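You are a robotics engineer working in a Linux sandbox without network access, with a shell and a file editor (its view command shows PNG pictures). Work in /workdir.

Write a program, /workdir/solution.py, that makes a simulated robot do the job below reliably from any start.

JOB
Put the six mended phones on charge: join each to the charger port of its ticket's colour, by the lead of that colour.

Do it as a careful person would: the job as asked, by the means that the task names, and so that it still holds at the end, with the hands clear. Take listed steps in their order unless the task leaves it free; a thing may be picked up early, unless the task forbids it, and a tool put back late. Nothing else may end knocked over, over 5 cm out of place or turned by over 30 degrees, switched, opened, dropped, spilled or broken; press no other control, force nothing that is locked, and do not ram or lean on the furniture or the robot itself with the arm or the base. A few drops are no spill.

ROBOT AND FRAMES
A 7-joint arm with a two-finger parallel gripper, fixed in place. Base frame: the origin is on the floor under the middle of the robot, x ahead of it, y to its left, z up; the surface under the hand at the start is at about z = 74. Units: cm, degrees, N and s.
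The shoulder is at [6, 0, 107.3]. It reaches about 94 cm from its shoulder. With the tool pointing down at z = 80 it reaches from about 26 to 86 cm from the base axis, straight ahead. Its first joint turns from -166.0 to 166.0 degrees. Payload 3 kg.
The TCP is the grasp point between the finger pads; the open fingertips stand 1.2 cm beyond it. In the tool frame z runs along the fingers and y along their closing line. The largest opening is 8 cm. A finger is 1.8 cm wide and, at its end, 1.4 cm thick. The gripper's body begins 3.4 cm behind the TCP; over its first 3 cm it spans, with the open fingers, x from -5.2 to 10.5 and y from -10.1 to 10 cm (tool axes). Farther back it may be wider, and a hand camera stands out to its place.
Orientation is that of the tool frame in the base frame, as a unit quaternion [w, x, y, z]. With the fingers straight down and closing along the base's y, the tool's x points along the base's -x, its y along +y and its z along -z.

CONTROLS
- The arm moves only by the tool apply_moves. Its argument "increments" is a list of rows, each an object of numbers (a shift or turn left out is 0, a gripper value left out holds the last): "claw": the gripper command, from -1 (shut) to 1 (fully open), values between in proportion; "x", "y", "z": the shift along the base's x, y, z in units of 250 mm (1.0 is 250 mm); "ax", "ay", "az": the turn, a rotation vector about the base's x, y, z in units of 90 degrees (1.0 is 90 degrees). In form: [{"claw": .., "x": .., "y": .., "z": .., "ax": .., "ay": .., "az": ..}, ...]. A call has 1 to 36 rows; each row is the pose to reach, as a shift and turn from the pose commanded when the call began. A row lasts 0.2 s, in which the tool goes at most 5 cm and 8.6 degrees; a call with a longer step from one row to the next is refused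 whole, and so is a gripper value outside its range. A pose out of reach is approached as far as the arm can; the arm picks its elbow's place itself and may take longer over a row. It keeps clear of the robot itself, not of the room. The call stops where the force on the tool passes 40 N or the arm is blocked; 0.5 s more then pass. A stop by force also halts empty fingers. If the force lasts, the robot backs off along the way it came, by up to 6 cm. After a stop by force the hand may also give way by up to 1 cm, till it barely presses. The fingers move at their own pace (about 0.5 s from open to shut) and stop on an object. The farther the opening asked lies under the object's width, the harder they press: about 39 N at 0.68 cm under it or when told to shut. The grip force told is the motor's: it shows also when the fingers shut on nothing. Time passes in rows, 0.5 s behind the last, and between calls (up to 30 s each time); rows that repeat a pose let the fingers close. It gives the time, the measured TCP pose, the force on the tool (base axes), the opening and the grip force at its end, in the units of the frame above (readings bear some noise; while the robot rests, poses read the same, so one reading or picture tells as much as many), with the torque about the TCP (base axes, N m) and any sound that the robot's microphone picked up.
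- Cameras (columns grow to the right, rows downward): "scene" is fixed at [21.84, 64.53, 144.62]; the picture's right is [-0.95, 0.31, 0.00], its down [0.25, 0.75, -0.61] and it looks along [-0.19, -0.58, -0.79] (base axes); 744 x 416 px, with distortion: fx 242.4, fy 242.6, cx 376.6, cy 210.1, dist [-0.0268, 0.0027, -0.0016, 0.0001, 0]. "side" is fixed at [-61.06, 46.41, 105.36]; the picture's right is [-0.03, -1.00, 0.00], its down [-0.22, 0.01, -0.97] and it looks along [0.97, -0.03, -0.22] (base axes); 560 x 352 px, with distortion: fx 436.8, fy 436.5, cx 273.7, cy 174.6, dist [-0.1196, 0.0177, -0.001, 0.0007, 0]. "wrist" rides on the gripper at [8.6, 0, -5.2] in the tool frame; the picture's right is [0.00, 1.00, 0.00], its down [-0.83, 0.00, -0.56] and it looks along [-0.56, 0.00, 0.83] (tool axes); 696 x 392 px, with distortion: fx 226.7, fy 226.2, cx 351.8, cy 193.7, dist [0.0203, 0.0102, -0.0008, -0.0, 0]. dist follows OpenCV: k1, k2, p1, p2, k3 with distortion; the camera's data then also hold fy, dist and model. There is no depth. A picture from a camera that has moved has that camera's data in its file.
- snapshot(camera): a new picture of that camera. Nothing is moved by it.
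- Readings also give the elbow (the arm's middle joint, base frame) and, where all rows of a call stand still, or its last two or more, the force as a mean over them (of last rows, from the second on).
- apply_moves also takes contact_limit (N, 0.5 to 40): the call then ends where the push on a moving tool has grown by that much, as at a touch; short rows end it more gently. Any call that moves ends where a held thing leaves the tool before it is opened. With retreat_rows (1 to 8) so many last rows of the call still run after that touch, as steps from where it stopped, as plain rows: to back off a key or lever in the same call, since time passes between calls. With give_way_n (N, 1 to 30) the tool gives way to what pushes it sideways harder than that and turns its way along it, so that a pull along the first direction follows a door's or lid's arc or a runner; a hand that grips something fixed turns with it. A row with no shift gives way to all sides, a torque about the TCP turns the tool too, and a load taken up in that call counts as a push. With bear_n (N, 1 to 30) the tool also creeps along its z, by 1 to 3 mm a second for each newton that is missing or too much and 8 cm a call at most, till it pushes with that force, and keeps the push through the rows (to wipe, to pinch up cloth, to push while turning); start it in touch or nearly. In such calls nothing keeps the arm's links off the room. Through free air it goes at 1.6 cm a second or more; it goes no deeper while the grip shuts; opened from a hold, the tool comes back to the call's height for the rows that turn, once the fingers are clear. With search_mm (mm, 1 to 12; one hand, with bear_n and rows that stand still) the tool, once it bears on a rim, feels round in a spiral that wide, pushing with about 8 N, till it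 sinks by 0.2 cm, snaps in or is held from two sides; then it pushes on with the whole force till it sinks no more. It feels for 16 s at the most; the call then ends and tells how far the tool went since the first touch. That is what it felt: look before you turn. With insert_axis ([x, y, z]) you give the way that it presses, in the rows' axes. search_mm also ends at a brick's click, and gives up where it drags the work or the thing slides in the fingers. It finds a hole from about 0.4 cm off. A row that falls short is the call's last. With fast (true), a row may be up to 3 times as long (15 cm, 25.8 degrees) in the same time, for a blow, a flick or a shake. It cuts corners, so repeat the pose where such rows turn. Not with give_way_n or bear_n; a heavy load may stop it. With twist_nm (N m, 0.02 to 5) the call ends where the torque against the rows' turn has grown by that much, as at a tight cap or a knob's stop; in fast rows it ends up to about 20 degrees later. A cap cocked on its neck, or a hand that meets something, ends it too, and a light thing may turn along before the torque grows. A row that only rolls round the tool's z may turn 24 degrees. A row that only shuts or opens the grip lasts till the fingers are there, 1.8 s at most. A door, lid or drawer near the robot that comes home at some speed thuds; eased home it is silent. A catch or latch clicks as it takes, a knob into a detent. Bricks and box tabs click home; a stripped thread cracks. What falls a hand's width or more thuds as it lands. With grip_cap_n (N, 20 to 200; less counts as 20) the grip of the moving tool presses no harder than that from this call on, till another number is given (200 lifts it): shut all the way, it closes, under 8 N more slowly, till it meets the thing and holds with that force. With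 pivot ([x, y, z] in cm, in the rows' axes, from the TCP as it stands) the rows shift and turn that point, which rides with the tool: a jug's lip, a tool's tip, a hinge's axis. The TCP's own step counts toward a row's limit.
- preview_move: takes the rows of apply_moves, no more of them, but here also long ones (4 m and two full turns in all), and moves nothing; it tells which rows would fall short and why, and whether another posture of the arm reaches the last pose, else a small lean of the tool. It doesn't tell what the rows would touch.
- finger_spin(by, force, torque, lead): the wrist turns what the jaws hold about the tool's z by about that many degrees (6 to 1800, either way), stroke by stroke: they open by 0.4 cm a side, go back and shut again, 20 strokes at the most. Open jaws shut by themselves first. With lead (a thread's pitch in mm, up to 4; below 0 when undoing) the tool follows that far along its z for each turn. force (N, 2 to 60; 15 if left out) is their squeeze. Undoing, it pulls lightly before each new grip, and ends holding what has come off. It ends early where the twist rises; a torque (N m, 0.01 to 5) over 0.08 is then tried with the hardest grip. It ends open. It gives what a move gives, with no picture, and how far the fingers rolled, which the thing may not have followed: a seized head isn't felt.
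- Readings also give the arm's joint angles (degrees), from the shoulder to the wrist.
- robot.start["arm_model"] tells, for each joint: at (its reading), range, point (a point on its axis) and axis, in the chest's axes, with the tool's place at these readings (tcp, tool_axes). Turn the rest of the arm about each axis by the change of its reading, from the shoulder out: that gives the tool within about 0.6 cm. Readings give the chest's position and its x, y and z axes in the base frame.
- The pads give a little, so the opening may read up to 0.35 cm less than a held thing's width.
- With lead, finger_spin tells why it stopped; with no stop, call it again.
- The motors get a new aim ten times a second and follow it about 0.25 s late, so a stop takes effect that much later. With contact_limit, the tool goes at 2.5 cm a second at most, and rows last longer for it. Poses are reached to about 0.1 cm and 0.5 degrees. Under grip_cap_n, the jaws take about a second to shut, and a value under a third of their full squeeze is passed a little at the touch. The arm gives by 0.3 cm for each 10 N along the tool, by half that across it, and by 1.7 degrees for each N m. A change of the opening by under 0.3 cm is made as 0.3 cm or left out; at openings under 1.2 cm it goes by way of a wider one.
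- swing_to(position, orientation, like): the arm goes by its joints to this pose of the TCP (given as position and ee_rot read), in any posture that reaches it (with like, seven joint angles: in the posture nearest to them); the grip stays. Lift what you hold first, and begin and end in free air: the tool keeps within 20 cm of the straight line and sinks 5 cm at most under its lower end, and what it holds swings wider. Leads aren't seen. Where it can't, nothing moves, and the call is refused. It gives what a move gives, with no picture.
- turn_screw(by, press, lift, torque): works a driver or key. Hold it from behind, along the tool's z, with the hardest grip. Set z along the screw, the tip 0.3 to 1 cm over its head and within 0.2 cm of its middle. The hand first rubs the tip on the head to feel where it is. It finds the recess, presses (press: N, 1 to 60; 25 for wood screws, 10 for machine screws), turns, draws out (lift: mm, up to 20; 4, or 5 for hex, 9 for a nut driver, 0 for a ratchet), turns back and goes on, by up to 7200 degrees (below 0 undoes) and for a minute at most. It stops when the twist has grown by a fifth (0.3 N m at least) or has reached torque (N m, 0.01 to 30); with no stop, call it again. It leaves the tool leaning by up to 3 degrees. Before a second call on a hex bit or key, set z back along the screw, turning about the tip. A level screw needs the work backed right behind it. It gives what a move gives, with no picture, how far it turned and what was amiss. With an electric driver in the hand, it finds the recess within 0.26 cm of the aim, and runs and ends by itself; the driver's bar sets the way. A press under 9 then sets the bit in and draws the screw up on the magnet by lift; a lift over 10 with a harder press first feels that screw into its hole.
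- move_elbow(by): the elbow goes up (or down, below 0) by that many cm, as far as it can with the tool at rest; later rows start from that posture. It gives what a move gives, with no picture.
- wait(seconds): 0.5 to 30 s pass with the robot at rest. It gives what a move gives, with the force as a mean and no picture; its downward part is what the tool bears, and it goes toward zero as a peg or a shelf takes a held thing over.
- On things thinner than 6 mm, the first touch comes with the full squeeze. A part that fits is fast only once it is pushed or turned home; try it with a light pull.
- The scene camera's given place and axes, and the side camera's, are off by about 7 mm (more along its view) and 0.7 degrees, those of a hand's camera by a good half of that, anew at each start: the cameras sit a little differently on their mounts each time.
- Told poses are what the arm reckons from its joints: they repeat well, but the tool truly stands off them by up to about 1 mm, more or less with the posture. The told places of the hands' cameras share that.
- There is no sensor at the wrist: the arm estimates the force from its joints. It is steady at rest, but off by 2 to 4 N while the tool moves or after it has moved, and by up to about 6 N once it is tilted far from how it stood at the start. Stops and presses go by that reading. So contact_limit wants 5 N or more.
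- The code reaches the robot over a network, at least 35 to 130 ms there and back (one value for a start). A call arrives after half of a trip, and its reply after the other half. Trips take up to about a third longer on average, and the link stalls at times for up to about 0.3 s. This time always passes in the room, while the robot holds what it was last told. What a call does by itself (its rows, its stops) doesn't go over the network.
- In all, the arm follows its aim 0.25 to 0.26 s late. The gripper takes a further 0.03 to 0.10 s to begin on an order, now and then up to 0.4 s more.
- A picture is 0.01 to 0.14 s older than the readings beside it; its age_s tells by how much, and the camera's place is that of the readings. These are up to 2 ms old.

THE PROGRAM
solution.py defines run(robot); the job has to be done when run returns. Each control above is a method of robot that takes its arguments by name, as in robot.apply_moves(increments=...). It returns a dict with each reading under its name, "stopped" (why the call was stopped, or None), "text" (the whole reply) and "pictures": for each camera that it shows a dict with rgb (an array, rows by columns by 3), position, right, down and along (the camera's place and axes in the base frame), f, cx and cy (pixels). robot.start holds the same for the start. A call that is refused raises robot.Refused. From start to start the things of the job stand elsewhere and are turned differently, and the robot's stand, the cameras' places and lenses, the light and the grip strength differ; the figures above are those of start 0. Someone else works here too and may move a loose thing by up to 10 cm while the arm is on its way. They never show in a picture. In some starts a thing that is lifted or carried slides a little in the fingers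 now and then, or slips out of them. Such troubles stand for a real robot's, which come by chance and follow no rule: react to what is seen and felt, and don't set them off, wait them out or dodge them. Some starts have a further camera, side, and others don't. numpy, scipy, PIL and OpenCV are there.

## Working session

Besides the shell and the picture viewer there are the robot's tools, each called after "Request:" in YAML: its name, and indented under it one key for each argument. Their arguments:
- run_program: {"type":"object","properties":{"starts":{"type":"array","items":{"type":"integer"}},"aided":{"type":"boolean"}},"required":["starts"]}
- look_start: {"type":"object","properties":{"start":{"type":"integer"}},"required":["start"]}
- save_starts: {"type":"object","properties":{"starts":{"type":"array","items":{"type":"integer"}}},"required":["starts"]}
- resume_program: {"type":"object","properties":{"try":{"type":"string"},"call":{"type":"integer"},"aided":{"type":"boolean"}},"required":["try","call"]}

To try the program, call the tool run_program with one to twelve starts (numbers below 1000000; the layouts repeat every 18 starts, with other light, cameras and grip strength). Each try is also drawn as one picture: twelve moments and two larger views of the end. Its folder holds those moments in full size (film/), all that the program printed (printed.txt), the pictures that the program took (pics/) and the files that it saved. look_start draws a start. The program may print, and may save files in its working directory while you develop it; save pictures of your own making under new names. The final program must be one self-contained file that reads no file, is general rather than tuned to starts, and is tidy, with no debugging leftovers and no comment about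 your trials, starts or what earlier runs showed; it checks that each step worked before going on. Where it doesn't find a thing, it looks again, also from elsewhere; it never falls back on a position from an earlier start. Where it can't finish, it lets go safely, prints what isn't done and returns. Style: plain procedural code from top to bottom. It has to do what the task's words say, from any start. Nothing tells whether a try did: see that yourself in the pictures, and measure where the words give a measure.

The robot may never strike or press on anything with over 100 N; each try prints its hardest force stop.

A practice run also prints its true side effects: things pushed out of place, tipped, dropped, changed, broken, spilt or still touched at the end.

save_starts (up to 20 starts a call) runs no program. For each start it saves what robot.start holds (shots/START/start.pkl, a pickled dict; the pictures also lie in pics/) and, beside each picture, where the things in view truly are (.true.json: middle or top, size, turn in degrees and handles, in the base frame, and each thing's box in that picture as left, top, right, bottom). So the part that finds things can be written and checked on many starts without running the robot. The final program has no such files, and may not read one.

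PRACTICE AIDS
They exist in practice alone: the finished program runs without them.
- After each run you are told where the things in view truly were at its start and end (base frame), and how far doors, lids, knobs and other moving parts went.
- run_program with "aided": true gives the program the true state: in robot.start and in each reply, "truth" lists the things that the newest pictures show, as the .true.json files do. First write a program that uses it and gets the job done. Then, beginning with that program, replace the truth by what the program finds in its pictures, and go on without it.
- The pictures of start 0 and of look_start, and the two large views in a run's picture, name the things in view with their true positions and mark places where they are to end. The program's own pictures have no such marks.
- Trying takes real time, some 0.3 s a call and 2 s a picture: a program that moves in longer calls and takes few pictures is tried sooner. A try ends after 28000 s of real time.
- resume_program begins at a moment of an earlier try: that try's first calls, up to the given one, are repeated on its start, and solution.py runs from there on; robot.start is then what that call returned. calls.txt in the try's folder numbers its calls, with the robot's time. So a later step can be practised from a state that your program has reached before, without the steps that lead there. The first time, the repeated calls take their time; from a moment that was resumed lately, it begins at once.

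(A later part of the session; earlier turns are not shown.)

```bash
cd /workdir; sed -n 420,900p final.py
```

```text
        if cover[i, j] > 0.22:
            tickets[colour] = [xs[i] - TICKET["x"], ys[j], 0.0]
    return tickets


def calibrate(views, tickets):
    """Fit the camera's mount, the work frame and the phones to the labels and tickets."""
    phones = sorted(tickets)
    labels = np.vstack([label_corners(index) for index in range(6)])
    channels = list(np.repeat(state["ports"], 2)) + phones
    shapes = [(np.arange(4) + 4 * i, channel, True) for i, channel in enumerate(channels)]

    def model(values, view):
        rack = np.vstack([labels] + [ticket_corners(*phone) for phone in values[9:].reshape(-1, 3)])
        rack = apply(pose([values[6], values[7], 0], values[8]), rack)
        return project(view, rack, camera_of(view) @ pose(values[:3], *values[3:6]))

    start = np.concatenate([np.zeros(9)] + [tickets[colour] for colour in phones])
    spread = [0.5] * 3 + [0.7] * 3 + [1.0, 1.0, 2.0] + [0.5, 0.5, 0.5] * len(phones)
    values, _ = fit(model, shapes, views, start, spread, [9, 7, 5, 3, 2, 2])
    state["mount"] = state["mount"] @ pose(values[:3], *values[3:6])
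    state["frame"] = state["frame"] @ pose([values[6], values[7], 0], values[8])
    state["phones"] = dict(zip(phones, values[9:].reshape(-1, 3)))
    state["span"] = np.abs(values[10::3]).max()
    state["wall"] = -state["span"] - WALL_ROOM


def search_for_charger():
    """Turn the hand's camera about, from the start's place and then from higher up, till it shows the charger."""
    here = hand()[:3, 3]
    ahead = bearing(hand())
    for height, turn in itertools.product([26.0, 36.0], [-15, -50, 20, 55, -85]):
        place = here * min(1.0, 44.0 / np.hypot(here[0], here[1]))
        move(pose([place[0], place[1], height], ahead + turn), opening=8.0)
        found = find_charger(look())
        if found:
            return found
    return None


def survey_rack():
    """Find the charger and the phones and set the work frame on them."""
    found = search_for_charger()
    if not found:
        return False
    state["frame"] = state["frame"] @ found[0]
    move(pose([-7, 0, 16], 0, 12))
    views = [look()]
    found = find_charger(views[0]) or (np.eye(4), found[1])
    state["frame"] = state["frame"] @ found[0]
    state["ports"] = found[1]
    stations = [pose([-8, -22, 14], 0, 5), pose([-3, 0, 7], -50), pose([-3, 0, 7], 50), pose([-8, 22, 14], 0, 5)]
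    for shift in ([0, 0, 0], [-3, 4, 5], [-3, -4, 8]):
        views += [look_from(pose(shift) @ station) for station in stations]
        tickets = find_tickets(views)
        if len(tickets) == len(COLOURS):
            break
    if tickets:
        calibrate(views, tickets)
    return bool(tickets)


def socket_pose(colour, kind):
    """The pose of a plug of this kind when it is home in its socket."""
    x, y, yaw = (0.0, port_y(state["ports"].index(colour)), 0.0) if kind == "wide" else state["phones"][colour]
    return pose([x, y, PLUGS[kind]["socket_z"]], yaw) @ pose([-PLUGS[kind]["length"] / 2, 0, 0])


def sight_socket(colour, kind, view):
    """The socket's pose as this view shows it, by the labels or the ticket over it."""
    if kind == "wide":
        corners, channels = np.vstack([label_corners(index) for index in range(6)]), np.repeat(state["ports"], 2)
    else:
        corners, channels = ticket_corners(*state["phones"][colour]), [colour]
    shapes = [(np.arange(4) + 4 * i, channel, True) for i, channel in enumerate(channels)]
    shift, support = fit(lambda values, seen: project(seen, corners + values), shapes, [view],
                         np.zeros(3), [0.1, 0.15, 0.03], [5, 3, 2])
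    return pose(shift * (support[0] > 0.3)) @ socket_pose(colour, kind)


# ---------------------------------------------------------------- plugs

def prism(back, front, width, height, chamfer):
    section = [(width / 2, height / 2 - chamfer), (width / 2 - chamfer, height / 2)]
    return np.array([(x, y * side, z * level) for x in (back, front) for y, z in section
                     for side in (-1, 1) for level in (-1, 1)])


def plug_corners(kind):
    """Sixteen corners of a plug's body, then sixteen of the sleeve behind it."""
    size = PLUGS[kind]
    back = -size["length"] / 2
    return np.vstack([prism(back, -back, size["width"], size["height"], 0.09),
                      prism(back - RELIEF_LENGTH, back, RELIEF_WIDTH, RELIEF_WIDTH, 0.145)])


def plug_parts(kind, margin=0.0):
    """The corners of a plug's body, of its sleeve and of the start of its cable."""
    corners = plug_corners(kind)
    back = corners[:, 0].min()
    parts = [corners[:16], corners[16:], prism(back - 0.5, back, CABLE_WIDTH, CABLE_WIDTH, 0.1)]
    return [part + margin * np.sign(part - part.mean(0)) for part in parts]


def without(view, plugs, margin):
    """The view with these plugs blotted out."""
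    label = view["label"].copy()
    for plug in plugs:
        for part in plug_parts(plug["kind"], margin):
            pixels = project(view, apply(plug["pose"], part)).round().astype(np.int32)
            cv2.fillConvexPoly(label, cv2.convexHull(pixels), UNSEEN)
    return dict(view, label=label)


def seated_plugs():
    return [dict(colour=colour, kind=kind, pose=socket_pose(colour, kind)) for colour, kind in sorted(state["home"])]


def labels_at(view, points):
    """The colour that the view shows at each point, or BARE, or UNSEEN."""
    label = view["label"].astype(np.float32)
    label[FINGER_ROW:] = UNSEEN
    seen = sample(label, project(view, points), UNSEEN, smooth=False)
    eye, x, z = camera_of(view)[:3, 3], points[..., 0], points[..., 2]
    behind_rack = (eye[0] > 0) & (z * (eye[0] - x) - x * (eye[2] - z) < RACK_HEIGHT * (eye[0] - x))
    seen[(x > 0) | behind_rack] = UNSEEN
    return seen


def plug_template(kind, placed, eye, centre):
    """The cells round centre that a plug so placed covers as seen from eye, and the cells beside them."""
    inside = np.zeros((81, 81), np.uint8)
    for part in plug_parts(kind):
        points = apply(placed, part)
        points = eye + (points - eye) * ((centre[2] - eye[2]) / (points[:, 2] - eye[2]))[:, None]
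        cells = ((points - centre)[:, 1::-1] / CELL + 40) * 16
        cv2.fillConvexPoly(inside, cv2.convexHull(cells.round().astype(np.int32)), 1, shift=4)
    inside = inside.astype(np.float32)
    inside = (inside + cv2.erode(inside, np.ones((3, 3)))) / 2
    return inside, cv2.dilate(inside, np.ones((9, 9))) - inside


def match_plugs(view, colour, low, high):
    """For each thick blob of a colour between the corners low and high: the best pose of each kind of plug on it."""
    xs, ys = np.arange(low[0] - 5, high[0] + 5, CELL), np.arange(low[1] - 5, high[1] + 5, CELL)
    label = labels_at(without(view, [it for it in seated_plugs() if it["colour"] == colour], 0.25), grid(xs, ys, 0.4))
    own, bare = np.float32(label == colour), np.float32(label == BARE)
    thick = cv2.GaussianBlur(own, (0, 0), 4.0) - 0.7 * cv2.blur(own, (61, 61))
    inner, eye, blobs = thick[50:-50, 50:-50], camera_of(view)[:3, 3], []
    while len(blobs) < 5 and inner.max() > 0.42:
        i, j = np.add(np.unravel_index(inner.argmax(), inner.shape), 50)
        cv2.circle(thick, (int(j), int(i)), 13, 0.0, -1)
        centre, patch = np.array([xs[i], ys[j], 0.4]), np.s_[i - 50:i + 51, j - 50:j + 51]
        doubt = 0.15 * sum(np.linalg.norm(place - centre[:2]) < 1.5 for place in state["mistaken"][colour])
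        best = {}
        for kind, roll, yaw in itertools.product(PLUGS, (0, 90), range(0, 360, 10)):
            placed = pose([xs[i], ys[j], PLUGS[kind]["width" if roll else "height"] / 2], yaw, 0, roll)
            inside, beside = plug_template(kind, placed, eye, centre)
            score = (cv2.matchTemplate(own[patch], inside - 0.5 * beside, cv2.TM_CCORR)
                     - cv2.matchTemplate(bare[patch], inside, cv2.TM_CCORR)) / inside.sum() - 0.08 * bool(roll)
            if kind not in best or score.max() > best[kind]["score"]:
                placed[:2, 3] += np.subtract(np.unravel_index(score.argmax(), score.shape), 10) * CELL
                best[kind] = dict(colour=colour, kind=kind, pose=placed, score=score.max(), doubt=doubt)
        blobs.append(best)
    return blobs


def assign_plugs(blobs, kinds):
    """Choose a different blob for each of the kinds so that they fit best; leave out those that fit badly."""
    options = [[None] + [blob[kind] for blob in blobs if blob[kind]["score"] > 0.3] for kind in kinds]
    best, best_score = [], 0.0
    for choice in itertools.product(*options):
        chosen = [plug for plug in choice if plug]
        apart = len(chosen) < 2 or np.linalg.norm((chosen[0]["pose"] - chosen[1]["pose"])[:2, 3]) > 1.2
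        score = sum(max(plug["score"] - plug["doubt"], 0.01) for plug in chosen)
        if apart and score > best_score:
            best, best_score = chosen, score
    return best


def fit_plug(colour, kind, placed, views, spread, reaches):
    """Shift and turn a plug's pose, along and about its own axes, onto its outline in the views."""
    corners = plug_corners(kind)
    shapes = [(np.arange(16), colour, True), (np.arange(16, 32), colour, True)]

    def model(values, view):
        return project(view, apply(placed @ pose(values[:3], *values[3:]), corners))

    values, support = fit(model, shapes, views, np.zeros(6), spread, reaches)
    return placed @ pose(values[:3], *values[3:]), support


# ---------------------------------------------------------------- finding a plug and a way to take it

def name(plug):
    return f"{plug['kind']} {COLOURS[plug['colour']]} plug"


def leaned(matrix, angle):
    """The pose with the fingers leaned away from the robot by that angle."""
    outward = matrix[:2, 3] - shoulder()[:2]
    axis = np.array([outward[1], -outward[0], 0.0]) / np.linalg.norm(outward)
    result = matrix.copy()
    result[:3, :3] = Rotation.from_rotvec(axis * angle, degrees=True).as_matrix() @ matrix[:3, :3]
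    return result


def reachable(origin, offset=np.eye(4)):
    """The pose at offset from origin, leaned about origin where the arm would not reach it otherwise."""
    options = (leaned(origin, angle) @ offset for angle in LEANS)
    return next((option for option in options if in_reach(option)), origin @ offset)


def look_from(goal):
    travel(goal, opening=8.0)
    return look()


def rise(height):
    """Lift the hand to that height, and away from the robot where it is close to it."""
    here = aim()
    if here[2, 3] < height:
        move(reachable(pose([max(-25.0 - here[0, 3], 0.0), 0, height - here[2, 3]]) @ here), step=2.0, rest=0)
        unwind_arm()


def survey_bench(shift=0.0):
    """Pictures of the bench in front of the rack, each with the corners of the part that it shows best."""
    stations = np.linspace(-state["span"] - 3.8, state["span"] + 3.8, 5) + shift
    rise(CARRY_HEIGHT)
    return [(look_from(reachable(pose([-17.0 - shift, y + 6.0, 19.0], 90, 20))), (-36, y - 12), (-1, y + 12))
            for y in (stations if aim()[1, 3] < 6 else stations[::-1])]


def find_edge(survey):
    """How far from the rack the bench ends, by the strongest step in brightness along its front."""
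    xs = np.arange(-45.0, -24.0, 0.2)
    grey = np.hstack([sample(view["grey"], project(view, grid(xs, np.arange(low[1] + 3, high[1] - 3, 0.3), 0.0)))
                      for view, low, high in survey])
    return xs[np.abs(grey[4:] - grey[:-4]).clip(0, 0.2).mean(1).argmax() + 2]


def loose_plugs(survey):
    """The plugs that lie on the bench, of the leads that are not yet joined at both ends."""
    plugs = []
    for colour in range(len(COLOURS)):
        kinds = [kind for kind in PLUGS if (colour, kind) not in state["home"]]
        if kinds:
            blobs = [blob for view, low, high in survey for blob in match_plugs(view, colour, low, high)]
            plugs += assign_plugs(blobs, kinds)
    return plugs


def wrist_allows(matrix):
    return WRIST_RANGE[0] < wrist_turn(matrix) < WRIST_RANGE[1]


def facing(placed):
    """The level pose under a pose, pointing its way or, where the wrist can't, the other way."""
    level = pose([placed[0, 3], placed[1, 3], 0], np.degrees(np.arctan2(placed[1, 0], placed[0, 0])))
    return level if wrist_allows(level) else level @ pose(yaw=180)


def look_twice(level):
    """Two close pictures of a level pose on the bench: one from the side, one from behind."""
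    sides = [level @ pose(yaw=turn) for turn in (-50, 50)]
    sides = [side for side in sides if wrist_allows(side) and abs(wrist_turn(side) - wrist_turn(level)) < 90]
    side = min(sides, key=lambda option: abs(apply(option, [-8.5, 0, 0])[1]))
    goals = [reachable(side, pose([1.5, 0, 7.5])), reachable(level, pose([1.5, 0, 7.0]))]
    return [look_from(pose([0, max(0.0, state["wall"] + 1.0 - apply(goal, hand_outline())[:, 1].min()), 0]) @ goal)
            for goal in goals]


def inspect(plug):
    """Look at a plug from close by and fit its pose anew; give the views, or None if it isn't there."""
    for _ in range(2):
        level = facing(plug["pose"])
        views = look_twice(level)
        blobs = match_plugs(views[1], plug["colour"], level[:2, 3] - 10, level[:2, 3] + 10)
        fitting = [blob[plug["kind"]] for blob in blobs
                   if blob[plug["kind"]]["score"] > max(0.3, max(other["score"] for other in blob.values()) - 0.1)]
        if not fitting:
            break
        found = max(fitting, key=lambda it: it["score"] - 0.03 * np.linalg.norm((it["pose"] - level)[:2, 3]))
        level_fit = pose([*found["pose"][:2, 3], PLUGS[plug["kind"]]["height"] / 2], angles(found["pose"])[0])
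        fits = [fit_plug(plug["colour"], plug["kind"], level_fit @ pose([0, 0, lift], roll=roll), views,
                         [0.4, 0.4, 0.3, 8, 10, 10], [8, 6, 4, 3, 2, 2])
                for lift, roll in [(0.0, 0), (0.35, 90), (0.4, 45), (0.4, -45), (0.7, 0)]]
        plug["pose"], support = max(fits, key=lambda it: it[1].sum() + 0.15 * (it is fits[0]))
        change = np.linalg.inv(level) @ facing(plug["pose"])
        if support.min() > 0.3 and np.linalg.norm(change[:2, 3]) < 2.0 and abs(angles(change)[0]) < 25:
            return views
    state["mistaken"][plug["colour"]].append(level[:2, 3])
    return None


def obstacles(colour, views, level, plugs, target=None, top=3.7):
    """Maps in a level frame: where anything stands, and where anything does that must not get between the fingers."""
    xs, ys = np.arange(-70, 71) * CELL, np.arange(-45, 46) * CELL
    taken, foreign = np.zeros((2, len(xs), len(ys)), bool)
    besides = [without(view, [target], 0.12) for view in views] if target else views
    for z in np.arange(0.2, top, 0.3):
        points = apply(level, grid(xs, ys, z))
        first, second = (labels_at(view, points) for view in views)
        solid = (first == second) & (first >= 0)
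        if z < 0.3:
            solid |= (first != BARE) & (second != BARE) & (np.maximum(first, second) >= 0)
        taken |= solid
        foreign |= solid & (first != colour) & (second != colour)
        if target and z > target["pose"][2, 3] + 0.9:
            foreign |= solid & np.any([labels_at(view, points) >= 0 for view in besides], 0)
    cells = apply(level, grid(xs, ys, 0.0))
    for plug in plugs + seated_plugs():
        local, size = apply(np.linalg.inv(plug["pose"]), cells + [0, 0, plug["pose"][2, 3]]), PLUGS[plug["kind"]]
        body = ((np.abs(local[..., 0] - size["tip"] / 2) < (size["length"] + size["tip"]) / 2)
                & (np.abs(local[..., 1]) < size["width"] / 2 - 0.1) & (np.abs(local[..., 2]) < 0.5))
        taken |= body
        foreign |= body & (plug is not target)
    return np.float32(taken) + 10.0 * (cells[..., 0] > -RACK_LIP), np.float32(foreign)


def area(image, back, front, right, left):
    """The sum of a map from obstacles() over a rectangle, in square cm."""
    i, k, j, m = np.round(np.array([back, front, right, left]) / CELL).astype(int) + [70, 71, 45, 46]
    return float(image[max(i, 0):max(k, 0), max(j, 0):max(m, 0)].sum()) * CELL ** 2


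def finger_area(image, first, last, side, opening, margin):
    """What the two fingers cover on their way along the plug from first to last."""
    back, front = min(first, last) - FINGER_WIDTH / 2 - margin, max(first, last) + FINGER_WIDTH / 2 + margin
    inner, outer = opening / 2 - margin, opening / 2 + FINGER_THICK + margin
    return area(image, back, front, side + inner, side + outer) + area(image, back, front, side - outer, side - inner)


def plan_grasp(level, taken, foreign, width, holds, entries):
    """Choose where along a level pose the fingers come down, and where they close after sliding there."""
    misses = [apply(np.linalg.inv(level), place) for place in state["misses"]]
    best = None
    for (rank, hold), play in itertools.product(enumerate(holds), (0.55, 0.9, 1.3)):
        opening = width + play
        for entry in np.r_[hold, entries]:
            pushed = finger_area(taken, entry, hold, 0.0, opening, 0.0)
            caught = area(foreign, min(entry, hold) - 1.0, max(entry, hold) + 1.0, -opening / 2, opening / 2)
            base = (pushed + 16.0 * caught + 0.15 * rank + 0.2 * abs(play - 0.9) + 0.4 * abs(entry - hold)
                    + 1.5 * sum(np.hypot(x - entry, y) < 0.8 for x, y, _ in misses))
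            for gap, side in [(opening, 0.0), (opening, 0.15), (opening, -0.15), (1.25, 0.0), (0.0, 0.0)]:
                under, near = (finger_area(taken, entry, entry, side, gap, margin) for margin in (0.05, 0.2))
                cost = base + 10.0 * under + 1.5 * near + 0.3 * (gap != opening) + 0.3 * abs(side)
                if best is None or cost < best["cost"]:
                    best = dict(cost=cost, hold=hold, opening=opening, entry=entry, gap=gap, side=side)
    return dict(best, level=level, squeeze=20 if width < 0.72 else 200)


def plan_plug_grasp(plug, views, plugs):
    size, level = PLUGS[plug["kind"]], facing(plug["pose"])
    way = np.sign(level[:3, 0] @ plug["pose"][:3, 0])
    width = abs(plug["pose"][2, 2]) * size["width"] + abs(plug["pose"][2, 1]) * size["height"]
    taken, foreign = obstacles(plug["colour"], views, level, plugs, plug)
    plan = plan_grasp(level, taken, foreign, width, way * (size["length"] / 2 - np.array([1.4, 1.7, 2.0])),
                      way * np.arange(-2.75, 3.6, 0.25))
    ahead = sorted([plan["hold"], way * (size["length"] / 2 + size["tip"])])
    plan["draw_back"] = -2.5 * way * (area(foreign, *ahead, -width / 2, width / 2) > 0.08)
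    least = needed_lean(plug["colour"], plug["kind"]) + np.clip(-angles(plug["pose"])[1], 0, 12)
    plan["leans"] = (least, max(least, 12), 20, 3, -10)
    plan["cost"] += 20.0 * (grasp_pose(plan, plan["leans"], TILTS) is None)
    return plan


def hand_outline():
    """Points of the underside of the hand's body and of its camera."""
    return np.vstack([grid(np.linspace(-5.2, 5.2, 5), np.linspace(-10, 10, 11), 4.6).reshape(-1, 3),
                      [[-10.5, -2.2, 5.2], [-10.5, 2.2, 5.2], [-10.5, 0, 9.0], [5.2, -10, 11], [5.2, 10, 11]]])


def hand_is_clear(matrix):
    """Whether the hand's body stays off the bench, the rack and the wall."""
    x, y, z = apply(matrix, hand_outline()).T
    floor = np.where(x < -0.5, 1.0, np.where(np.abs(y) < 3.3 * PORT_PITCH, RACK_HEIGHT, 3.9))
    return bool((z > floor).all() and (y > state["wall"]).all())


def low_pose(level, lean, tilt, opening):
    """The hand's pose with its fingertips on a level pose, pitched by lean and tilted back from the rack."""
    matrix = level @ pose(pitch=-lean)
    matrix[:3, :3] = pose(pitch=-tilt)[:3, :3] @ matrix[:3, :3]
    tips = rectangle([0, 0, 0], [FINGER_WIDTH, 0, 0], [0, opening + 2 * FINGER_THICK, 0])
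    matrix[2, 3] += TIP_GAP - apply(matrix, tips)[:, 2].min()
    return matrix


def needed_lean(colour, kind):
    """The least lean of the hand at which the arm reaches this socket with room to push."""
    beyond = pose([0.8, 0, -0.4]) @ socket_pose(colour, kind)
    return next((lean for lean in range(3, 21, 3) if in_reach(beyond @ pose(pitch=-lean))), 21)


# ---------------------------------------------------------------- taking, carrying and plugging in

def grasp_pose(plan, leans, tilts):
    """The hand's pose for a planned grasp, with the first lean and tilt at which it has room and reach."""
    options = (low_pose(plan["level"] @ pose([plan["hold"], 0, 0]), lean, tilt, plan["opening"])
               for lean in leans for tilt in tilts)
    return next((option for option in options
                 if hand_is_clear(option) and in_reach(pose([0, 0, 5.0]) @ option) and in_reach(option)), None)


def close_on(plan, leans, tilts):
    """Bring the fingers down as planned and shut them; give the opening, or 0 if they did not get there."""
    level, grasp = plan["level"], grasp_pose(plan, leans, tilts)
    state["misses"].append(apply(level, [plan["entry"], 0, 0]))
    if grasp is None:
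        return 0.0

    def along(x, y=0.0, z=0.0):
        return pose(level[:3, :3] @ [x - plan["hold"], y, z]) @ grasp

    move(along(plan["entry"], plan["side"], 6.0), along(plan["entry"], plan["side"], 3.5), opening=plan["gap"], rest=2)
    if move(along(plan["entry"], plan["side"], 0.5), step=0.5, rest=0, contact_limit=7):
        move(along(plan["entry"], plan["side"]), step=0.13, contact_limit=7)
    if hand()[2, 3] > grasp[2, 3] + 0.25:
        return 0.0
    if plan["entry"] != plan["hold"] or plan["side"]:
        move(along(plan["entry"]), opening=plan["opening"], rest=2)
        if not move(grasp, step=0.5, contact_limit=8):
            return 0.0
    grip = set_fingers(0.0, grip_cap_n=plan["squeeze"])
    return grip


def let_go(play):
    """Open the fingers a little and lift them off."""
    set_fingers(max(state["reading"]["grip_width"] + play, 1.3))
    move(pose([0, 0, 3.5]) @ aim(), step=0.7, rest=0, contact_limit=12)


def lower_to_bench():
    """Bring what the fingers hold down to the bench."""
    here = aim()
    if holding():
        place = pose([np.clip(here[0, 3], state["edge"] + 3.0, -8.0), here[1, 3], 1.5], angles(here)[0])
        move(reachable(place), step=1.0, contact_limit=8)


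def held_square(plug):
    """Whether the opening shows that the plug's sides lie flat on the pads."""
    return -0.08 < state["reading"]["grip_width"] - PLUGS[plug["kind"]]["grip"] < 0.04


def take(plug, plan):
    """Grip a plug from above and lift it; give its pose in the hand, or None with the hand empty."""
    size = PLUGS[plug["kind"]]
    grip = close_on(plan, plan["leans"], TILTS)
    rolled = abs(plug["pose"][2, 1])
    if not (0.55 < grip < size["grip"] + 0.35 if rolled > 0.25 else abs(grip - size["grip"]) < 0.1):
        let_go(0.8)
        return None
    state["misses"].pop()
    held = np.linalg.inv(hand()) @ plug["pose"]
    yaw, pitch, roll = angles(held)
    held = pose([held[0, 3], 0, held[2, 3]], 180.0 * (abs(yaw) > 90), pitch, 0.0 if held_square(plug) else roll)
    if plan["draw_back"]:
        move(pose(plan["level"][:3, :3] @ [plan["draw_back"], 0, 0.05]) @ aim(), step=0.5, rest=0, contact_limit=8)
    move(pose([min(0.0, -4.5 - aim()[0, 3]), 0, 3.0]) @ aim(), step=1.0, rest=0, contact_limit=10)
    return held


def trace_cable(plug, view):
    """Level poses along the cable behind a plug, as far as the view shows it."""
    behind = grid(np.arange(-1.5, 0.0, 0.1), np.linspace(-0.15, 0.15, 3), 0.2)
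    turns = np.arange(-30, 31, 5)
    here = pose([*apply(plug["pose"], [-PLUGS[plug["kind"]]["length"] / 2 - RELIEF_LENGTH, 0, 0])[:2], 0],
                angles(plug["pose"])[0])
    path = []
    while len(path) < 20:
        seen = np.array([labels_at(view, apply(here @ pose(yaw=turn), behind)).ravel() for turn in turns])
        best = np.argmax((seen == plug["colour"]).mean(1) + 0.5 * (seen >= 0).mean(1) - 0.004 * np.abs(turns))
        if np.mean(seen[best] < 0) > 0.6:
            break
        here = here @ pose(yaw=turns[best]) @ pose([-0.5, 0, 0])
        path.append(here)
    return path
```

```bash
cd /workdir; sed -n 900,1369p final.py
```

```text
    return path


def drag_out(plug, plugs, worth):
    """Draw a plug by its cable to a clearer place, if that costs less than worth; tell whether it was tried."""
    views = look_twice(facing(plug["pose"] @ pose([-5.0, 0, 0])))
    plans = []
    for count, spot in enumerate(trace_cable(plug, views[1])):
        taken, foreign = obstacles(plug["colour"], views, facing(spot), plugs, plug)
        plan = plan_grasp(facing(spot), taken, foreign, CABLE_WIDTH + 0.35, [0.0], [])
        between = apply(spot, grid(np.linspace(-0.8, 0.8, 9), np.linspace(-0.1, 0.1, 3), 0.2))
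        missing = max(np.mean(labels_at(view, between) == BARE) for view in views)
        plans.append(dict(plan, cost=plan["cost"] + 0.06 * count + 2.0 * missing, spot=spot))
    plans.sort(key=lambda it: it["cost"])
    plan = next((it for it in plans if it["cost"] < worth and grasp_pose(it, LEANS, [0]) is not None), None)
    if plan is None:
        return False
    pulls = []
    for turn in range(-75, 76, 25):
        way = plan["spot"] @ pose(yaw=turn)
        foreign = obstacles(plug["colour"], views, way, plugs, plug)[1]
        for distance in (4.0, 6.0):
            shift = -distance * way[:3, 0]
            end = facing(pose(shift) @ plug["pose"])
            clutter = area(obstacles(plug["colour"], views, end, plugs, plug)[1], -2.0, 2.0, -2.6, 2.6)
            astray = (max(end[0, 3] + 6.0, 0.0) + max(state["wall"] + 10.0 - end[1, 3], 0.0)
                      + 3.0 * max(state["edge"] + 10.0 - plan["spot"][0, 3] - shift[0], 0.0))
            pulls.append((area(foreign, -distance - 0.9, 0.0, -1.8, 1.8) + clutter + astray + 0.004 * abs(turn), shift))
    cost, shift = min(pulls, key=lambda it: it[0])
    if cost > worth + 6.0:
        return False
    if 0.06 < close_on(plan, LEANS, [0]) < 0.6:
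        move(pose(shift + [0, 0, 0.2]) @ aim(), step=0.5, contact_limit=8)
    let_go(0.9)
    return True


def carry(goal):
    """Lift what the hand holds, take it over and lower it to goal; tell whether the lead let it get there."""
    for top, limit in ((CARRY_HEIGHT, 9), (6.0, 12), (4.5, 15)):
        start = aim()
        height = np.clip(0.5 * np.linalg.norm((goal - start)[:2, 3]), 4.5, top)
        stations = [pose([0, 0, max(0.0, height - it[2, 3])]) @ it for it in (start, goal)]
        if move(*stations, goal, step=2.0, rest=2, contact_limit=limit):
            return True
        if not holding():
            break
    return False


def other_lead_in_jaws(plug, view):
    """Whether the view shows another lead's colour between the fingers that hold this plug."""
    between = grid(np.arange(-0.5, 1.45, 0.1), np.linspace(-0.4, 0.4, 7) * PLUGS[plug["kind"]]["grip"], 0.6)
    seen = sample(view["label"], project(view, between, state["mount"]), BARE, smooth=False)
    return np.mean((seen >= 0) & (seen != plug["colour"])) > 0.15


def check_hold(plug, held, view):
    """The plug's pose in the hand as the view shows it, or None if it is not fit to be plugged in."""
    size, spread = PLUGS[plug["kind"]], [0.3, 0.1, 0.1, 2, 5, 0.7 if held_square(plug) else 5]
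    fits = [fit_plug(plug["colour"], plug["kind"], hand_of(view) @ held @ pose([slide, 0, 0]), [view], spread,
                     [10, 7, 4, 3, 2, 2]) for slide in (0.0, 0.5, -0.5)]
    placed, support = max(fits, key=lambda it: it[1][0] + 0.1 * (it is fits[0]))
    seen = np.linalg.inv(hand_of(view)) @ placed
    if support[0] < 0.3 or other_lead_in_jaws(plug, view):
        return None
    if abs(state["reading"]["grip_width"] - size["grip"]) > 0.18 or abs(angles(seen)[2]) > 12:
        return None
    return seen if seen[0, 3] + size["length"] / 2 > FINGER_WIDTH / 2 + 0.1 else None


def put_down(plug, held, survey):
    """Lay the held plug on a bare patch of the bench, towards its socket and where it has not lain yet.

    A plug that is held on edge is let go from a rolled hand, so that it topples onto its face.
    """
    xs, ys = np.arange(-26.0, 0.0, 0.2), np.arange(-40.0, 40.0, 0.2)
    seen = np.array([labels_at(view, grid(xs, ys, 0.2)) for view, _, _ in survey])
    busy = np.float32((seen >= 0).any(0) & (seen != plug["colour"]).all(0))
    places = grid(xs, ys, 0.0)

    def distance(matrix):
        return np.linalg.norm(places[..., :2] - matrix[:2, 3], axis=2)

    cost = 200 * cv2.blur(busy, (35, 35)) + 0.5 * distance(aim())
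    cost += 0.6 * distance(pose([-9, 0, 0]) @ socket_pose(plug["colour"], plug["kind"]))
    cost += 100.0 * ((places[..., 0] > -7) | (places[..., 0] < -21) | (np.abs(places[..., 1]) > state["span"]))
    for earlier in state["tries"][name(plug)]:
        cost += 3.0 * np.maximum(9.0 - distance(earlier), 0.0)
    other = (plug["colour"], OTHER_END[plug["kind"]])
    if other in state["home"]:
        cost += 10.0 * np.maximum(distance(socket_pose(*other)) - 27.0, 0.0)
    place = places[np.unravel_index(cost.argmin(), cost.shape)]
    way = np.sign(held[0, 0])
    goal = low_pose(pose(place, 0.0 if way > 0 else 150.0), np.clip(way * angles(held)[1], -15, 20), 0, 1.5)
    favoured = 0.1 * (-1) ** len(state["tries"][name(plug)])
    roll = max((0, 38, -38), key=lambda it: abs((pose(roll=it) @ held)[2, 2]) + favoured * np.sign(it))
    rolled = [pose([0, 0, z]) @ goal @ pose(roll=roll) for z in (4.5, 5.5, 6.5, 7.5) if roll]
    rolled = next((option for option in rolled if hand_is_clear(option)), None)
    arrived = carry(pose([0, 0, 2.0]) @ goal if rolled is None else rolled)
    if rolled is None or not arrived:
        move(pose([*aim()[:2, 3], goal[2, 3] + 0.3], *angles(aim())[:2]), step=0.5, contact_limit=7)
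    let_go(1.5)


def lower_between(goal, make_room):
    """Lower the hand to goal; where it lands on the plugs beside it, come down behind them and ease them apart."""
    for back, side in [(0.0, 0.0), (1.1, 0.0), (1.1, 0.4), (1.1, -0.4), (2.2, 0.0)][make_room:]:
        move(pose([-back, side, 1.2]) @ goal, step=1.0, rest=0, contact_limit=10)
        move(pose([-back, side, 0.0]) @ goal, step=0.4, rest=2, contact_limit=6)
        if hand()[2, 3] < goal[2, 3] + (0.25 if back else 0.15):
            break
    if back:
        for side in (0.85, -0.85, 0.0):
            move(pose([-back, side, 0.0]) @ goal, step=0.4, contact_limit=6)
    move(goal, step=0.4, rest=2, contact_limit=12)
    return hand()[2, 3] < goal[2, 3] + 0.25


def push_home(plug, seated):
    """Push the held plug along its axis to the hand pose seated, and on to its stop; tell whether it snapped in."""
    rest, peak, limit, snapped = force(), 0.0, 32.0, False
    for depth in np.arange((aim() - seated)[0, 3] + 0.2, 1.3, 0.15):
        through = send([pose([depth, 0, 0]) @ seated] * 2)
        push, gap = (rest - force())[0], (seated - hand())[0, 3]
        peak = max(peak, push)
        if "snap" in state["reading"]["text"]:
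            snapped, limit = True, min(limit, peak + 4.0)
        if not through or push > (22.0 if gap > PLUGS[plug["kind"]]["tip"] - 0.2 else limit):
            break
    move(pose(hand()[:3, 3] - aim()[:3, 3]) @ aim(), rest=2)
    return snapped


def plug_in(plug, held):
    """Carry the held plug to its socket and push it home; tell whether it snapped in."""
    size, socket = PLUGS[plug["kind"]], socket_pose(plug["colour"], plug["kind"])
    for attempt in range(3):
        if not carry(pose([-4.0, 0, 1.3]) @ socket @ np.linalg.inv(held)):
            return False
        view = look()
        held = check_hold(plug, held, view)
        if held is None:
            return False
        seated = sight_socket(plug["colour"], plug["kind"], view) @ np.linalg.inv(held)
        if not in_reach(pose([0.4, 0, 0]) @ seated):
            return False
        clear = pose([-size["tip"] - 0.35, 0, 0]) @ seated
        if lower_between(clear, attempt > 0 and plug["kind"] == "wide"):
            if push_home(plug, seated):
                set_fingers(size["grip"] + (0.33 if plug["kind"] == "wide" else 0.8))
                move(aim() @ pose([0, 0, 3.0]), step=0.5, rest=0)
                return True
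            move(clear, step=0.4)
    return False


def sight_seat(plug):
    """A seated plug's pose relative to where it belongs, as seen from above; None if it is not seen in its socket."""
    view = look_from(reachable(pose([-3.0, plug["pose"][1, 3] + 2.0, 8.0], 90, 20)))
    socket = sight_socket(plug["colour"], plug["kind"], view)
    fits = [fit_plug(plug["colour"], plug["kind"], socket @ pose([-out, 0, 0]), [view], [0.3, 0.1, 0.05, 4, 2, 2],
                     [7, 5, 3, 2, 2]) for out in (0.0, 0.4, 0.8)]
    placed, support = max(fits, key=lambda it: it[1][0] - ((it[0] - socket)[0, 3] > 0.25))
    return np.linalg.inv(socket) @ placed if support[0] > 0.45 else None


def press_back(plug, offset):
    """Take a plug that has crept out of its socket by its sleeve, set it straight and push it home again."""
    behind = PLUGS[plug["kind"]]["length"] / 2 + FINGER_WIDTH / 2 + 0.2
    hold = pose([-behind, 0, -0.8], pitch=-needed_lean(plug["colour"], plug["kind"]))
    start = plug["pose"] @ pose([*offset[:2, 3], 0], angles(offset)[0]) @ hold
    travel(pose([0, 0, 6.5]) @ start, opening=1.6)
    move(start, step=0.4, rest=2, contact_limit=8)
    if hand()[2, 3] < start[2, 3] + 0.4:
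        set_fingers(0.0, grip_cap_n=20)
        move(pose([offset[0, 3], 0, 0]) @ plug["pose"] @ hold, step=0.2)
        push_home(plug, plug["pose"] @ hold)
    let_go(0.8)
    rise(8.0)


# ---------------------------------------------------------------- laying a lead out

def map_leads(parts):
    """For each colour, the points of the bench that its lead covers and the unbroken piece that each lies on."""
    low, high = np.min([part[1] for part in parts], 0), np.max([part[2] for part in parts], 0)
    points = grid(np.arange(max(low[0], state["edge"] + 0.2), high[0], CELL), np.arange(low[1], high[1], CELL), 0.2)
    label = np.full(points.shape[:2], UNSEEN)
    for view, low, high in parts:
        span = (points[0, :, 1] >= low[1]) & (points[0, :, 1] < high[1])
        seen = labels_at(dict(view, label=view["faint"]), points[:, span])
        label[:, span] = np.where(label[:, span] == UNSEEN, seen, label[:, span])
    leads = []
    for colour in range(len(COLOURS)):
        _, pieces, stats, _ = cv2.connectedComponentsWithStats(np.uint8(label == colour))
        own = (pieces > 0) & (stats[pieces, 4] * CELL ** 2 > 0.4)
        leads.append(dict(colour=colour, cells=points[own], pieces=pieces[own]))
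    return leads


def gaps(points, cells):
    """How far each of the points lies from the nearest of the cells."""
    return cKDTree(np.vstack([cells, [0.0, 0.0, 100.0]])).query(points)[0]


def measure_lead(lead, plugs):
    """Add to a lead its loose plugs and, for each cell, how far along the cable that lies from the place to lift it by.

    That place is the middle or, once one end is home, two thirds of the way to the other.
    """
    lead["ends"] = [plug for plug in plugs if plug["colour"] == lead["colour"]]
    lead["seats"] = [plug for plug in seated_plugs() if plug["colour"] == lead["colour"]]
    nodes = np.unique(np.round(lead["cells"] / 0.3), axis=0) * 0.3
    ends = [plug["pose"][:3, 3] for plug in lead["seats"] or lead["ends"]] or [nodes[nodes[:, 0].argmax()]]
    steps, tree = np.linalg.norm(nodes[:, None] - nodes, axis=2), cKDTree(nodes)
    links = np.where(steps < 1.0, steps, 1.3 * steps * (steps < 4.0))
    along = dijkstra(links, indices=tree.query(ends)[1], min_only=True)[tree.query(lead["cells"])[1]]
    lead["off"] = np.abs(along - HALF_LEAD * (1.35 if lead["seats"] else 1.0)).clip(0, HALF_LEAD)
    lead["front"] = np.mean(ends, 0)
    lead["middle"] = lead["cells"][lead["off"].argmin()]
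    lead["overhangs"] = lead["middle"][0] < state["edge"] + 1.0 and lead["off"].min() > 2.0 and not lead["seats"]


def cable_spots(cells):
    """Level poses along the cable that covers these cells."""
    spots, left = [], cells
    while len(left):
        near = cells[np.linalg.norm(cells - left[0], axis=1) < 0.8]
        _, extent, axes = np.linalg.svd(near - near.mean(0), full_matrices=False)
        if len(near) > 12 and extent[0] > 2.5 * extent[1]:
            spots.append(pose([*near.mean(0)[:2], 0], np.degrees(np.arctan2(axes[0, 1], axes[0, 0]))))
        left = left[np.linalg.norm(left - left[0], axis=1) > 0.45]
    return spots


def plan_pinch(colour, level, views, plugs):
    """A grasp on a cable; it costs more where the cable is off the bench or may hide another strand under it."""
    taken, foreign = obstacles(colour, views, level, plugs, top=1.2)
    plan = plan_grasp(level, taken, foreign, CABLE_WIDTH + 0.2, [0.0], [])
    hidden = min(area(foreign, -2.6, 0.0, -0.7, 0.7), area(foreign, 0.0, 2.6, -0.7, 0.7))
    between = [apply(level, grid(np.linspace(-0.6, 0.6, 7), np.array([side]), z))
               for z in (0.2, 0.5) for side in (-0.1, 0.1)]
    shown = max(min(np.mean(labels_at(view, points) == colour) for view in views) for points in between)
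    return dict(plan, cost=plan["cost"] + 60.0 * hidden + 8.0 * (1.0 - shown))


def choose_pinch(lead, centre, views, y, plugs):
    """The best pinch on a lead near centre, with the pose in which to lay that spot down at y."""
    colour, tree, plans = lead["colour"], cKDTree(lead["cells"]), []
    least, leeway = lead["off"].min(), 14.0 if lead["overhangs"] else 7.0
    for spot in cable_spots(map_leads([(views[1], centre - 8, centre + 8)])[colour]["cells"]):
        distance, nearest = tree.query(spot[:3, 3])
        off = lead["off"][nearest]
        for level in (spot, spot @ pose(yaw=180)):
            turn = -90.0 * np.sign(np.cross(level[:3, 3] - lead["cells"].mean(0), level[:3, 0])[2])
            laid = pose([state["edge"] + 3.0 - 0.6 * max(off - 2.0, 0.0), y, 0], turn)
            if distance < 1.0 and off < least + leeway and wrist_allows(level):
                plan = plan_pinch(colour, level, views, plugs)
                plan["cost"] += 0.5 * min(off - least, 7.0) + 0.002 * abs(wrist_turn(level) - wrist_turn(aim()))
                plans.append(dict(plan, cost=plan["cost"] + 1.0 * (not wrist_allows(laid)), off=off, laid=facing(laid)))
    worth = 4.0 + 4.0 * max(state["goes"][colour], 1)
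    plans = sorted(plans, key=lambda it: it["cost"])[:24]
    return next((plan for plan in plans if plan["cost"] < worth and grasp_pose(plan, LEANS, [0]) is not None), None)


def hang_and_lay(laid, length):
    """Lift the pinched lead till it hangs free, then lower it on an arc, plugs first, to end just over laid."""
    start = aim()
    y, yaw = max(start[1, 3], state["wall"] + 12.0), angles(start)[0]
    lift = [pose(start[:3, 3] + [0, 0, 4.0], yaw), pose([max(start[0, 3], -25.0), y, length], yaw),
            pose([-18.0, y, length + 6.0], yaw)]
    if not move(*map(reachable, lift), step=1.0, rest=0, contact_limit=8):
        if holding():
            move(pose([0, 0, 0.5]) @ start, step=1.0, contact_limit=12)
        return False
    arc = [pose([(length - 1.0) * (1 - np.sin(angle)), 0, 0.2 + length * np.cos(angle)]) @ laid
           for angle in np.radians(np.arange(10, 81, 10))]
    unwind_arm()
    if (holding() and travel(reachable(pose([-18.0, laid[1, 3], length + 6.0], angles(laid)[0])), step=1.6)
            and move(reachable(pose([0, 0, 3.0]) @ arc[0]), step=1.6, rest=3) and move(*map(reachable, arc), step=1.3)):
        return holding()
    lower_to_bench()
    return False


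def lay_out(lead, y, plugs):
    """Lift a lead by its middle, out of the others, and lay it straight at y; tell whether it now lies there.

    A lead that can't be had by its middle, or has one end home, is only drawn onto the bench or into the open.
    """
    middle, ahead = lead["middle"], (lead["front"] - lead["middle"]) * [1, 1, 0]
    across = np.degrees(np.arctan2(ahead[1], ahead[0])) + (-90 if middle[1] < -30 else 90)
    centre = middle + lead["overhangs"] * min(0.6 * lead["off"].min(), 5.0) * ahead / np.linalg.norm(ahead)
    views = look_twice(facing(pose([*centre[:2], 0], across)))
    plan = choose_pinch(lead, centre, views, y, plugs)
    if plan is None:
        return False
    done = False
    if 0.06 < close_on(plan, LEANS, [0]) < 0.5:
        state["misses"].pop()
        if lead["overhangs"] and plan["off"] > 5.0:
            ahead *= np.clip(-6.0 - lead["front"][0], 3.0, plan["off"] + 2.0) / np.linalg.norm(ahead)
            move(pose(ahead + [0, 0, 0.3]) @ aim(), step=0.8, contact_limit=8)
        elif lead["seats"] or plan["off"] > 7.5:
            if not carry(reachable(pose([-11.0 if aim()[0, 3] < -26.0 else -23.0, y, 1.5], angles(aim())[0]))):
                lower_to_bench()
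        else:
            done = hang_and_lay(plan["laid"], HALF_LEAD + 1.4 + 0.9 * plan["off"])
    let_go(1.0)
    return done


# ---------------------------------------------------------------- the job

def forget_pulled_plugs(survey):
    """Count a plug as loose again where the pictures show its socket empty."""
    for plug in seated_plugs():
        top = grid(np.linspace(-0.8, 0.8, 9), np.linspace(-0.4, 0.4, 5), PLUGS[plug["kind"]]["height"] / 2)
        seen = np.array([labels_at(view, apply(plug["pose"], top)) for view, _, _ in survey])
        if np.sum(seen == plug["colour"]) < np.sum(seen == BARE):
            state["home"].remove((plug["colour"], plug["kind"]))


def ends_home(colour):
    return sum((colour, kind) in state["home"] for kind in PLUGS)


def laying_place(colour, others):
    """The y, best beyond the last phone on its side, at which a lead's plugs would lie clear, and how badly it fits."""
    ys = np.sign(state["phones"][colour][1]) * np.arange(10.0, state["span"] + 4.0, 0.5)
    ys = ys[ys > state["wall"] + 12.0]
    room = np.min([gaps(grid(np.arange(-13.0, -5.0), ys + side, 0.2), others).min(0) for side in (-4.5, 4.5)], 0)
    cost = 2.0 * np.maximum(4.0 - room, 0.0) + 0.3 * np.abs(np.abs(ys) - state["span"])
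    return ys[cost.argmin()], cost.min()


def lies_ready(lead, others):
    """Whether a lead lies by itself, out on the side of its phone."""
    outward = max(plug["pose"][1, 3] * np.sign(state["phones"][lead["colour"]][1]) for plug in lead["ends"])
    return abs(outward - state["span"]) < 6.0 and gaps(lead["cells"], others).min() > 1.0


def harm(first, second):
    """What speaks against joining one loose lead before another."""
    touching = gaps(first["cells"], second["cells"]) < 0.5
    pieces = [first["cells"][first["pieces"] == piece] for piece in set(first["pieces"])]
    breaks = sum(gaps(second["cells"], piece) < 1.2 for piece in pieces)
    covered = touching & (gaps(first["cells"], second["cells"][breaks > 1]) < 0.6)
    off = first["off"] - first["off"].min()
    cost = 8.0 * (1.0 - off[covered].min(initial=12.0) / 12.0) ** 2 + 0.5 * (4.0 - off[touching].min(initial=4.0))
    cost += 3.0 * covered.any() + 5.0 * (second["overhangs"] and touching.any())
    cost += laying_place(first["colour"], second["cells"])[1]
    own, other = (state["phones"][lead["colour"]][1] for lead in (first, second))
    return cost + 6.0 * (own * other > 0 and abs(own) > max(abs(other), state["span"] - 4.0)) + 0.01 * abs(own)


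def next_lead(leads):
    """Finish a begun lead, else begin the order of leads that does the least harm; one that keeps failing waits."""
    loose = [lead for lead in leads if not lead["seats"]]
    harms = {(i, j): harm(loose[i], loose[j]) for i, j in itertools.permutations(range(len(loose)), 2)}
    totals = [(sum(harms[pair] for pair in itertools.combinations(order, 2)), order[0])
              for order in itertools.permutations(range(len(loose))) if order]
    costs = {lead["colour"]: 10.0 * state["goes"][lead["colour"]] - 70.0 for lead in leads if lead["seats"]}
    for index, colour in enumerate(lead["colour"] for lead in loose):
        loss = min(total for total, first in totals if first == index) - min(totals)[0]
        costs[colour] = loss + 0.5 * state["goes"][colour] ** 2 - 30.0 * (colour in state["on_top"])
    return min(leads, key=lambda it: costs[it["colour"]], default=None)


def attend_to(plug, plugs, survey):
    """One go at a plug: draw it out if it is hemmed in, else take it and plug it in or lay it down better."""
    state["tries"].setdefault(name(plug), []).append(plug["pose"])
    views = inspect(plug)
    if not views:
        return
    plan = plan_plug_grasp(plug, views, plugs)
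    if plan["cost"] > 6.0 and drag_out(plug, plugs, plan["cost"] - 2.0):
        return
    held = take(plug, plan)
    if held is None:
        return
    _, pitch, roll = angles(held)
    if held[0, 0] > 0 and pitch > -7 and abs(roll) < 20 and plug_in(plug, held):
        state["home"].add((plug["colour"], plug["kind"]))
        state["goes"][plug["colour"]] = 0
    else:
        put_down(plug, held, survey)


def work_on(lead, others, plugs, survey):
    """One go at a lead: take a plug of it if it lies ready for that, else move the lead."""
    colour, goes, on_top = lead["colour"], state["goes"][lead["colour"]], lead["colour"] in state["on_top"]
    state["on_top"] = state["on_top"][1:] if on_top else []
    state["goes"][colour] += not on_top
    if lead["seats"]:
        ready = goes % 4 < 3
        seat = lead["seats"][0]
        socket = socket_pose(colour, OTHER_END[seat["kind"]])
        y = np.clip(socket[1, 3], seat["pose"][1, 3] - 12.0, seat["pose"][1, 3] + 12.0)
    else:
        ready = on_top or goes % 6 > 3 or goes < 2 and len(lead["ends"]) == 2 and lies_ready(lead, others)
        y = laying_place(colour, others)[0]
    if ready and lead["ends"]:
        plug = min(lead["ends"], key=lambda it: abs(it["pose"][1, 3]) + 10 * len(state["tries"].get(name(it), [])))
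        attend_to(plug, [other for other in plugs if other is not plug], survey)
        return
    if lay_out(lead, y, plugs):
        state["on_top"] = [colour] * 2


def check_seats(allowance):
    """Look at each seated plug from close by, and push home any that stands out or askew; give all that were amiss."""
    amiss = []
    for plug in sorted(seated_plugs(), key=lambda it: it["pose"][1, 3], reverse=bool(aim()[1, 3] > 0)):
        offset, size = sight_seat(plug), PLUGS[plug["kind"]]
        if offset is None:
            amiss.append(plug)
        elif -offset[0, 3] > size["slack"] + allowance or abs(angles(offset)[0]) > size["skew"]:
            amiss.append(plug)
            press_back(plug, offset)
    return amiss


def join_leads():
    """Survey the bench and do the next step, till every plug is seen to be home or the goes are used up."""
    blind = checks = 0
    for turn in range(MOST_GOES + 1):
        survey = survey_bench(4.0 * blind)
        forget_pulled_plugs(survey)
        last = blind > 2 or checks > 3 or turn == MOST_GOES
        if len(state["home"]) == 2 * len(state["phones"]) or last:
            amiss = check_seats(0.03 * checks)
            checks += 1
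            if last or not amiss:
                state["home"] -= {(plug["colour"], plug["kind"]) for plug in amiss}
                return
            continue
        if turn == 0:
            state["edge"] = find_edge(survey)
        plugs, leads = loose_plugs(survey), map_leads(survey)
        seen = [leads[colour] for colour in state["phones"] if len(leads[colour]["cells"]) and ends_home(colour) < 2]
        for lead in seen:
            measure_lead(lead, plugs)
            state["wall"] = min(state["wall"], lead["cells"][:, 1].min() - 0.3)
        lead = next_lead(seen)
        blind = blind + 1 if lead is None else 0
        if lead is not None:
            work_on(lead, np.vstack([other["cells"] for other in leads if other is not lead]), plugs, survey)


def run(robot):
    state.update(robot=robot, reading=robot.start, frame=pose([0, 0, BENCH_Z]), aim_in_base=hand_in_base(robot.start),
                 home=set(), tries={}, misses=[], mistaken=[[] for _ in COLOURS], on_top=[], goes=[0] * len(COLOURS))
    state["told_mount"] = np.linalg.inv(hand_in_base(robot.start)) @ told_camera(robot.start["pictures"]["wrist"])
    state["mount"] = state["told_mount"]
    if not survey_rack():
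        print("Not done: the charger and the phones were not found.")
        return
    try:
        join_leads()
        rise(19.0)
    except robot.Refused as refusal:
        print("Stopped, as a move was refused:", refusal)
        lower_to_bench()
        let_go(1.0)
        rise(CARRY_HEIGHT)
    for colour, kind in itertools.product(range(len(COLOURS)), PLUGS):
        if (colour, kind) not in state["home"]:
            print(f"Not done: the {name(dict(colour=colour, kind=kind))} is not in its socket.")
```

```bash
cd /workdir; ls runs | tail -20; ls runs/040* ; cat runs/040*/printed.txt | tail -30; tail -40 runs/040*/calls.txt | cut -c1-260
```

```text
037_start444
037_start463
037_start482
037_start501
037_start520
037_start539
038_start1011
038_start1032
038_start1053
038_start1074
038_start1095
038_start1116
039_start2000
039_start2003
039_start2006
039_start2009
039_start2012
039_start2015
040_start2009
041_start2009
calls.txt
film
film.png
joints.txt
log.txt
pics
printed.txt
s005.png
s022.png
solution.py
w001.pkl
w001.png
w002.pkl
w002.png
w003.pkl
w003.png
w004.pkl
w004.png
w005.pkl
w005.png
w006.pkl
w006.png
w007.pkl
w007.png
w008.pkl
w008.png
w009.pkl
w009.png
w010.pkl
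w010.png
w011.pkl
w011.png
w012.pkl
w012.png
w013.pkl
w013.png
w014.pkl
w014.png
w015.pkl
w015.png
w016.pkl
w016.png
w017.pkl
w017.png
w018.pkl
w018.png
w019.pkl
w019.png
w020.pkl
w020.png
w021.pkl
w021.png
w022.pkl
w022.png
w023.pkl
w023.png
w024.pkl
w024.png
w025.pkl
w025.png
w026.pkl
w026.png
w027.pkl
w027.png
w028.pkl
w028.png
w029.pkl
w029.png
w030.pkl
w030.png
w031.pkl
w031.png
w032.pkl
w032.png
w033.pkl
w033.png
w034.pkl
w034.png
home 12 t 1501.4
1233 1481.5 s snapshot
1234 1481.8 s preview_move
1235 1481.9 s preview_move
1236 1482.0 s preview_move
1237 1482.1 s preview_move
1238 1484.6 s apply_moves
1239 1484.7 s snapshot
1240 1484.9 s preview_move
1241 1486.9 s apply_moves
1242 1487.0 s snapshot
1243 1487.2 s preview_move
1244 1488.6 s apply_moves
1245 1488.7 s snapshot
1246 1488.8 s preview_move
1247 1490.0 s apply_moves
1248 1490.1 s snapshot
1249 1490.4 s preview_move
1250 1491.4 s apply_moves
1251 1491.5 s snapshot
1252 1491.7 s preview_move
1253 1492.7 s apply_moves
1254 1492.8 s snapshot
1255 1493.0 s preview_move
1256 1494.0 s apply_moves
1257 1494.1 s snapshot
1258 1494.3 s preview_move
1259 1495.2 s apply_moves
1260 1495.3 s snapshot
1261 1495.5 s preview_move
1262 1496.5 s apply_moves
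1263 1496.6 s snapshot
1264 1496.8 s preview_move
1265 1498.0 s apply_moves
1266 1498.1 s snapshot
1267 1498.4 s preview_move
1268 1499.7 s apply_moves
1269 1499.8 s snapshot
1270 1500.0 s preview_move
1271 1501.4 s apply_moves
1272 1501.5 s snapshot
```

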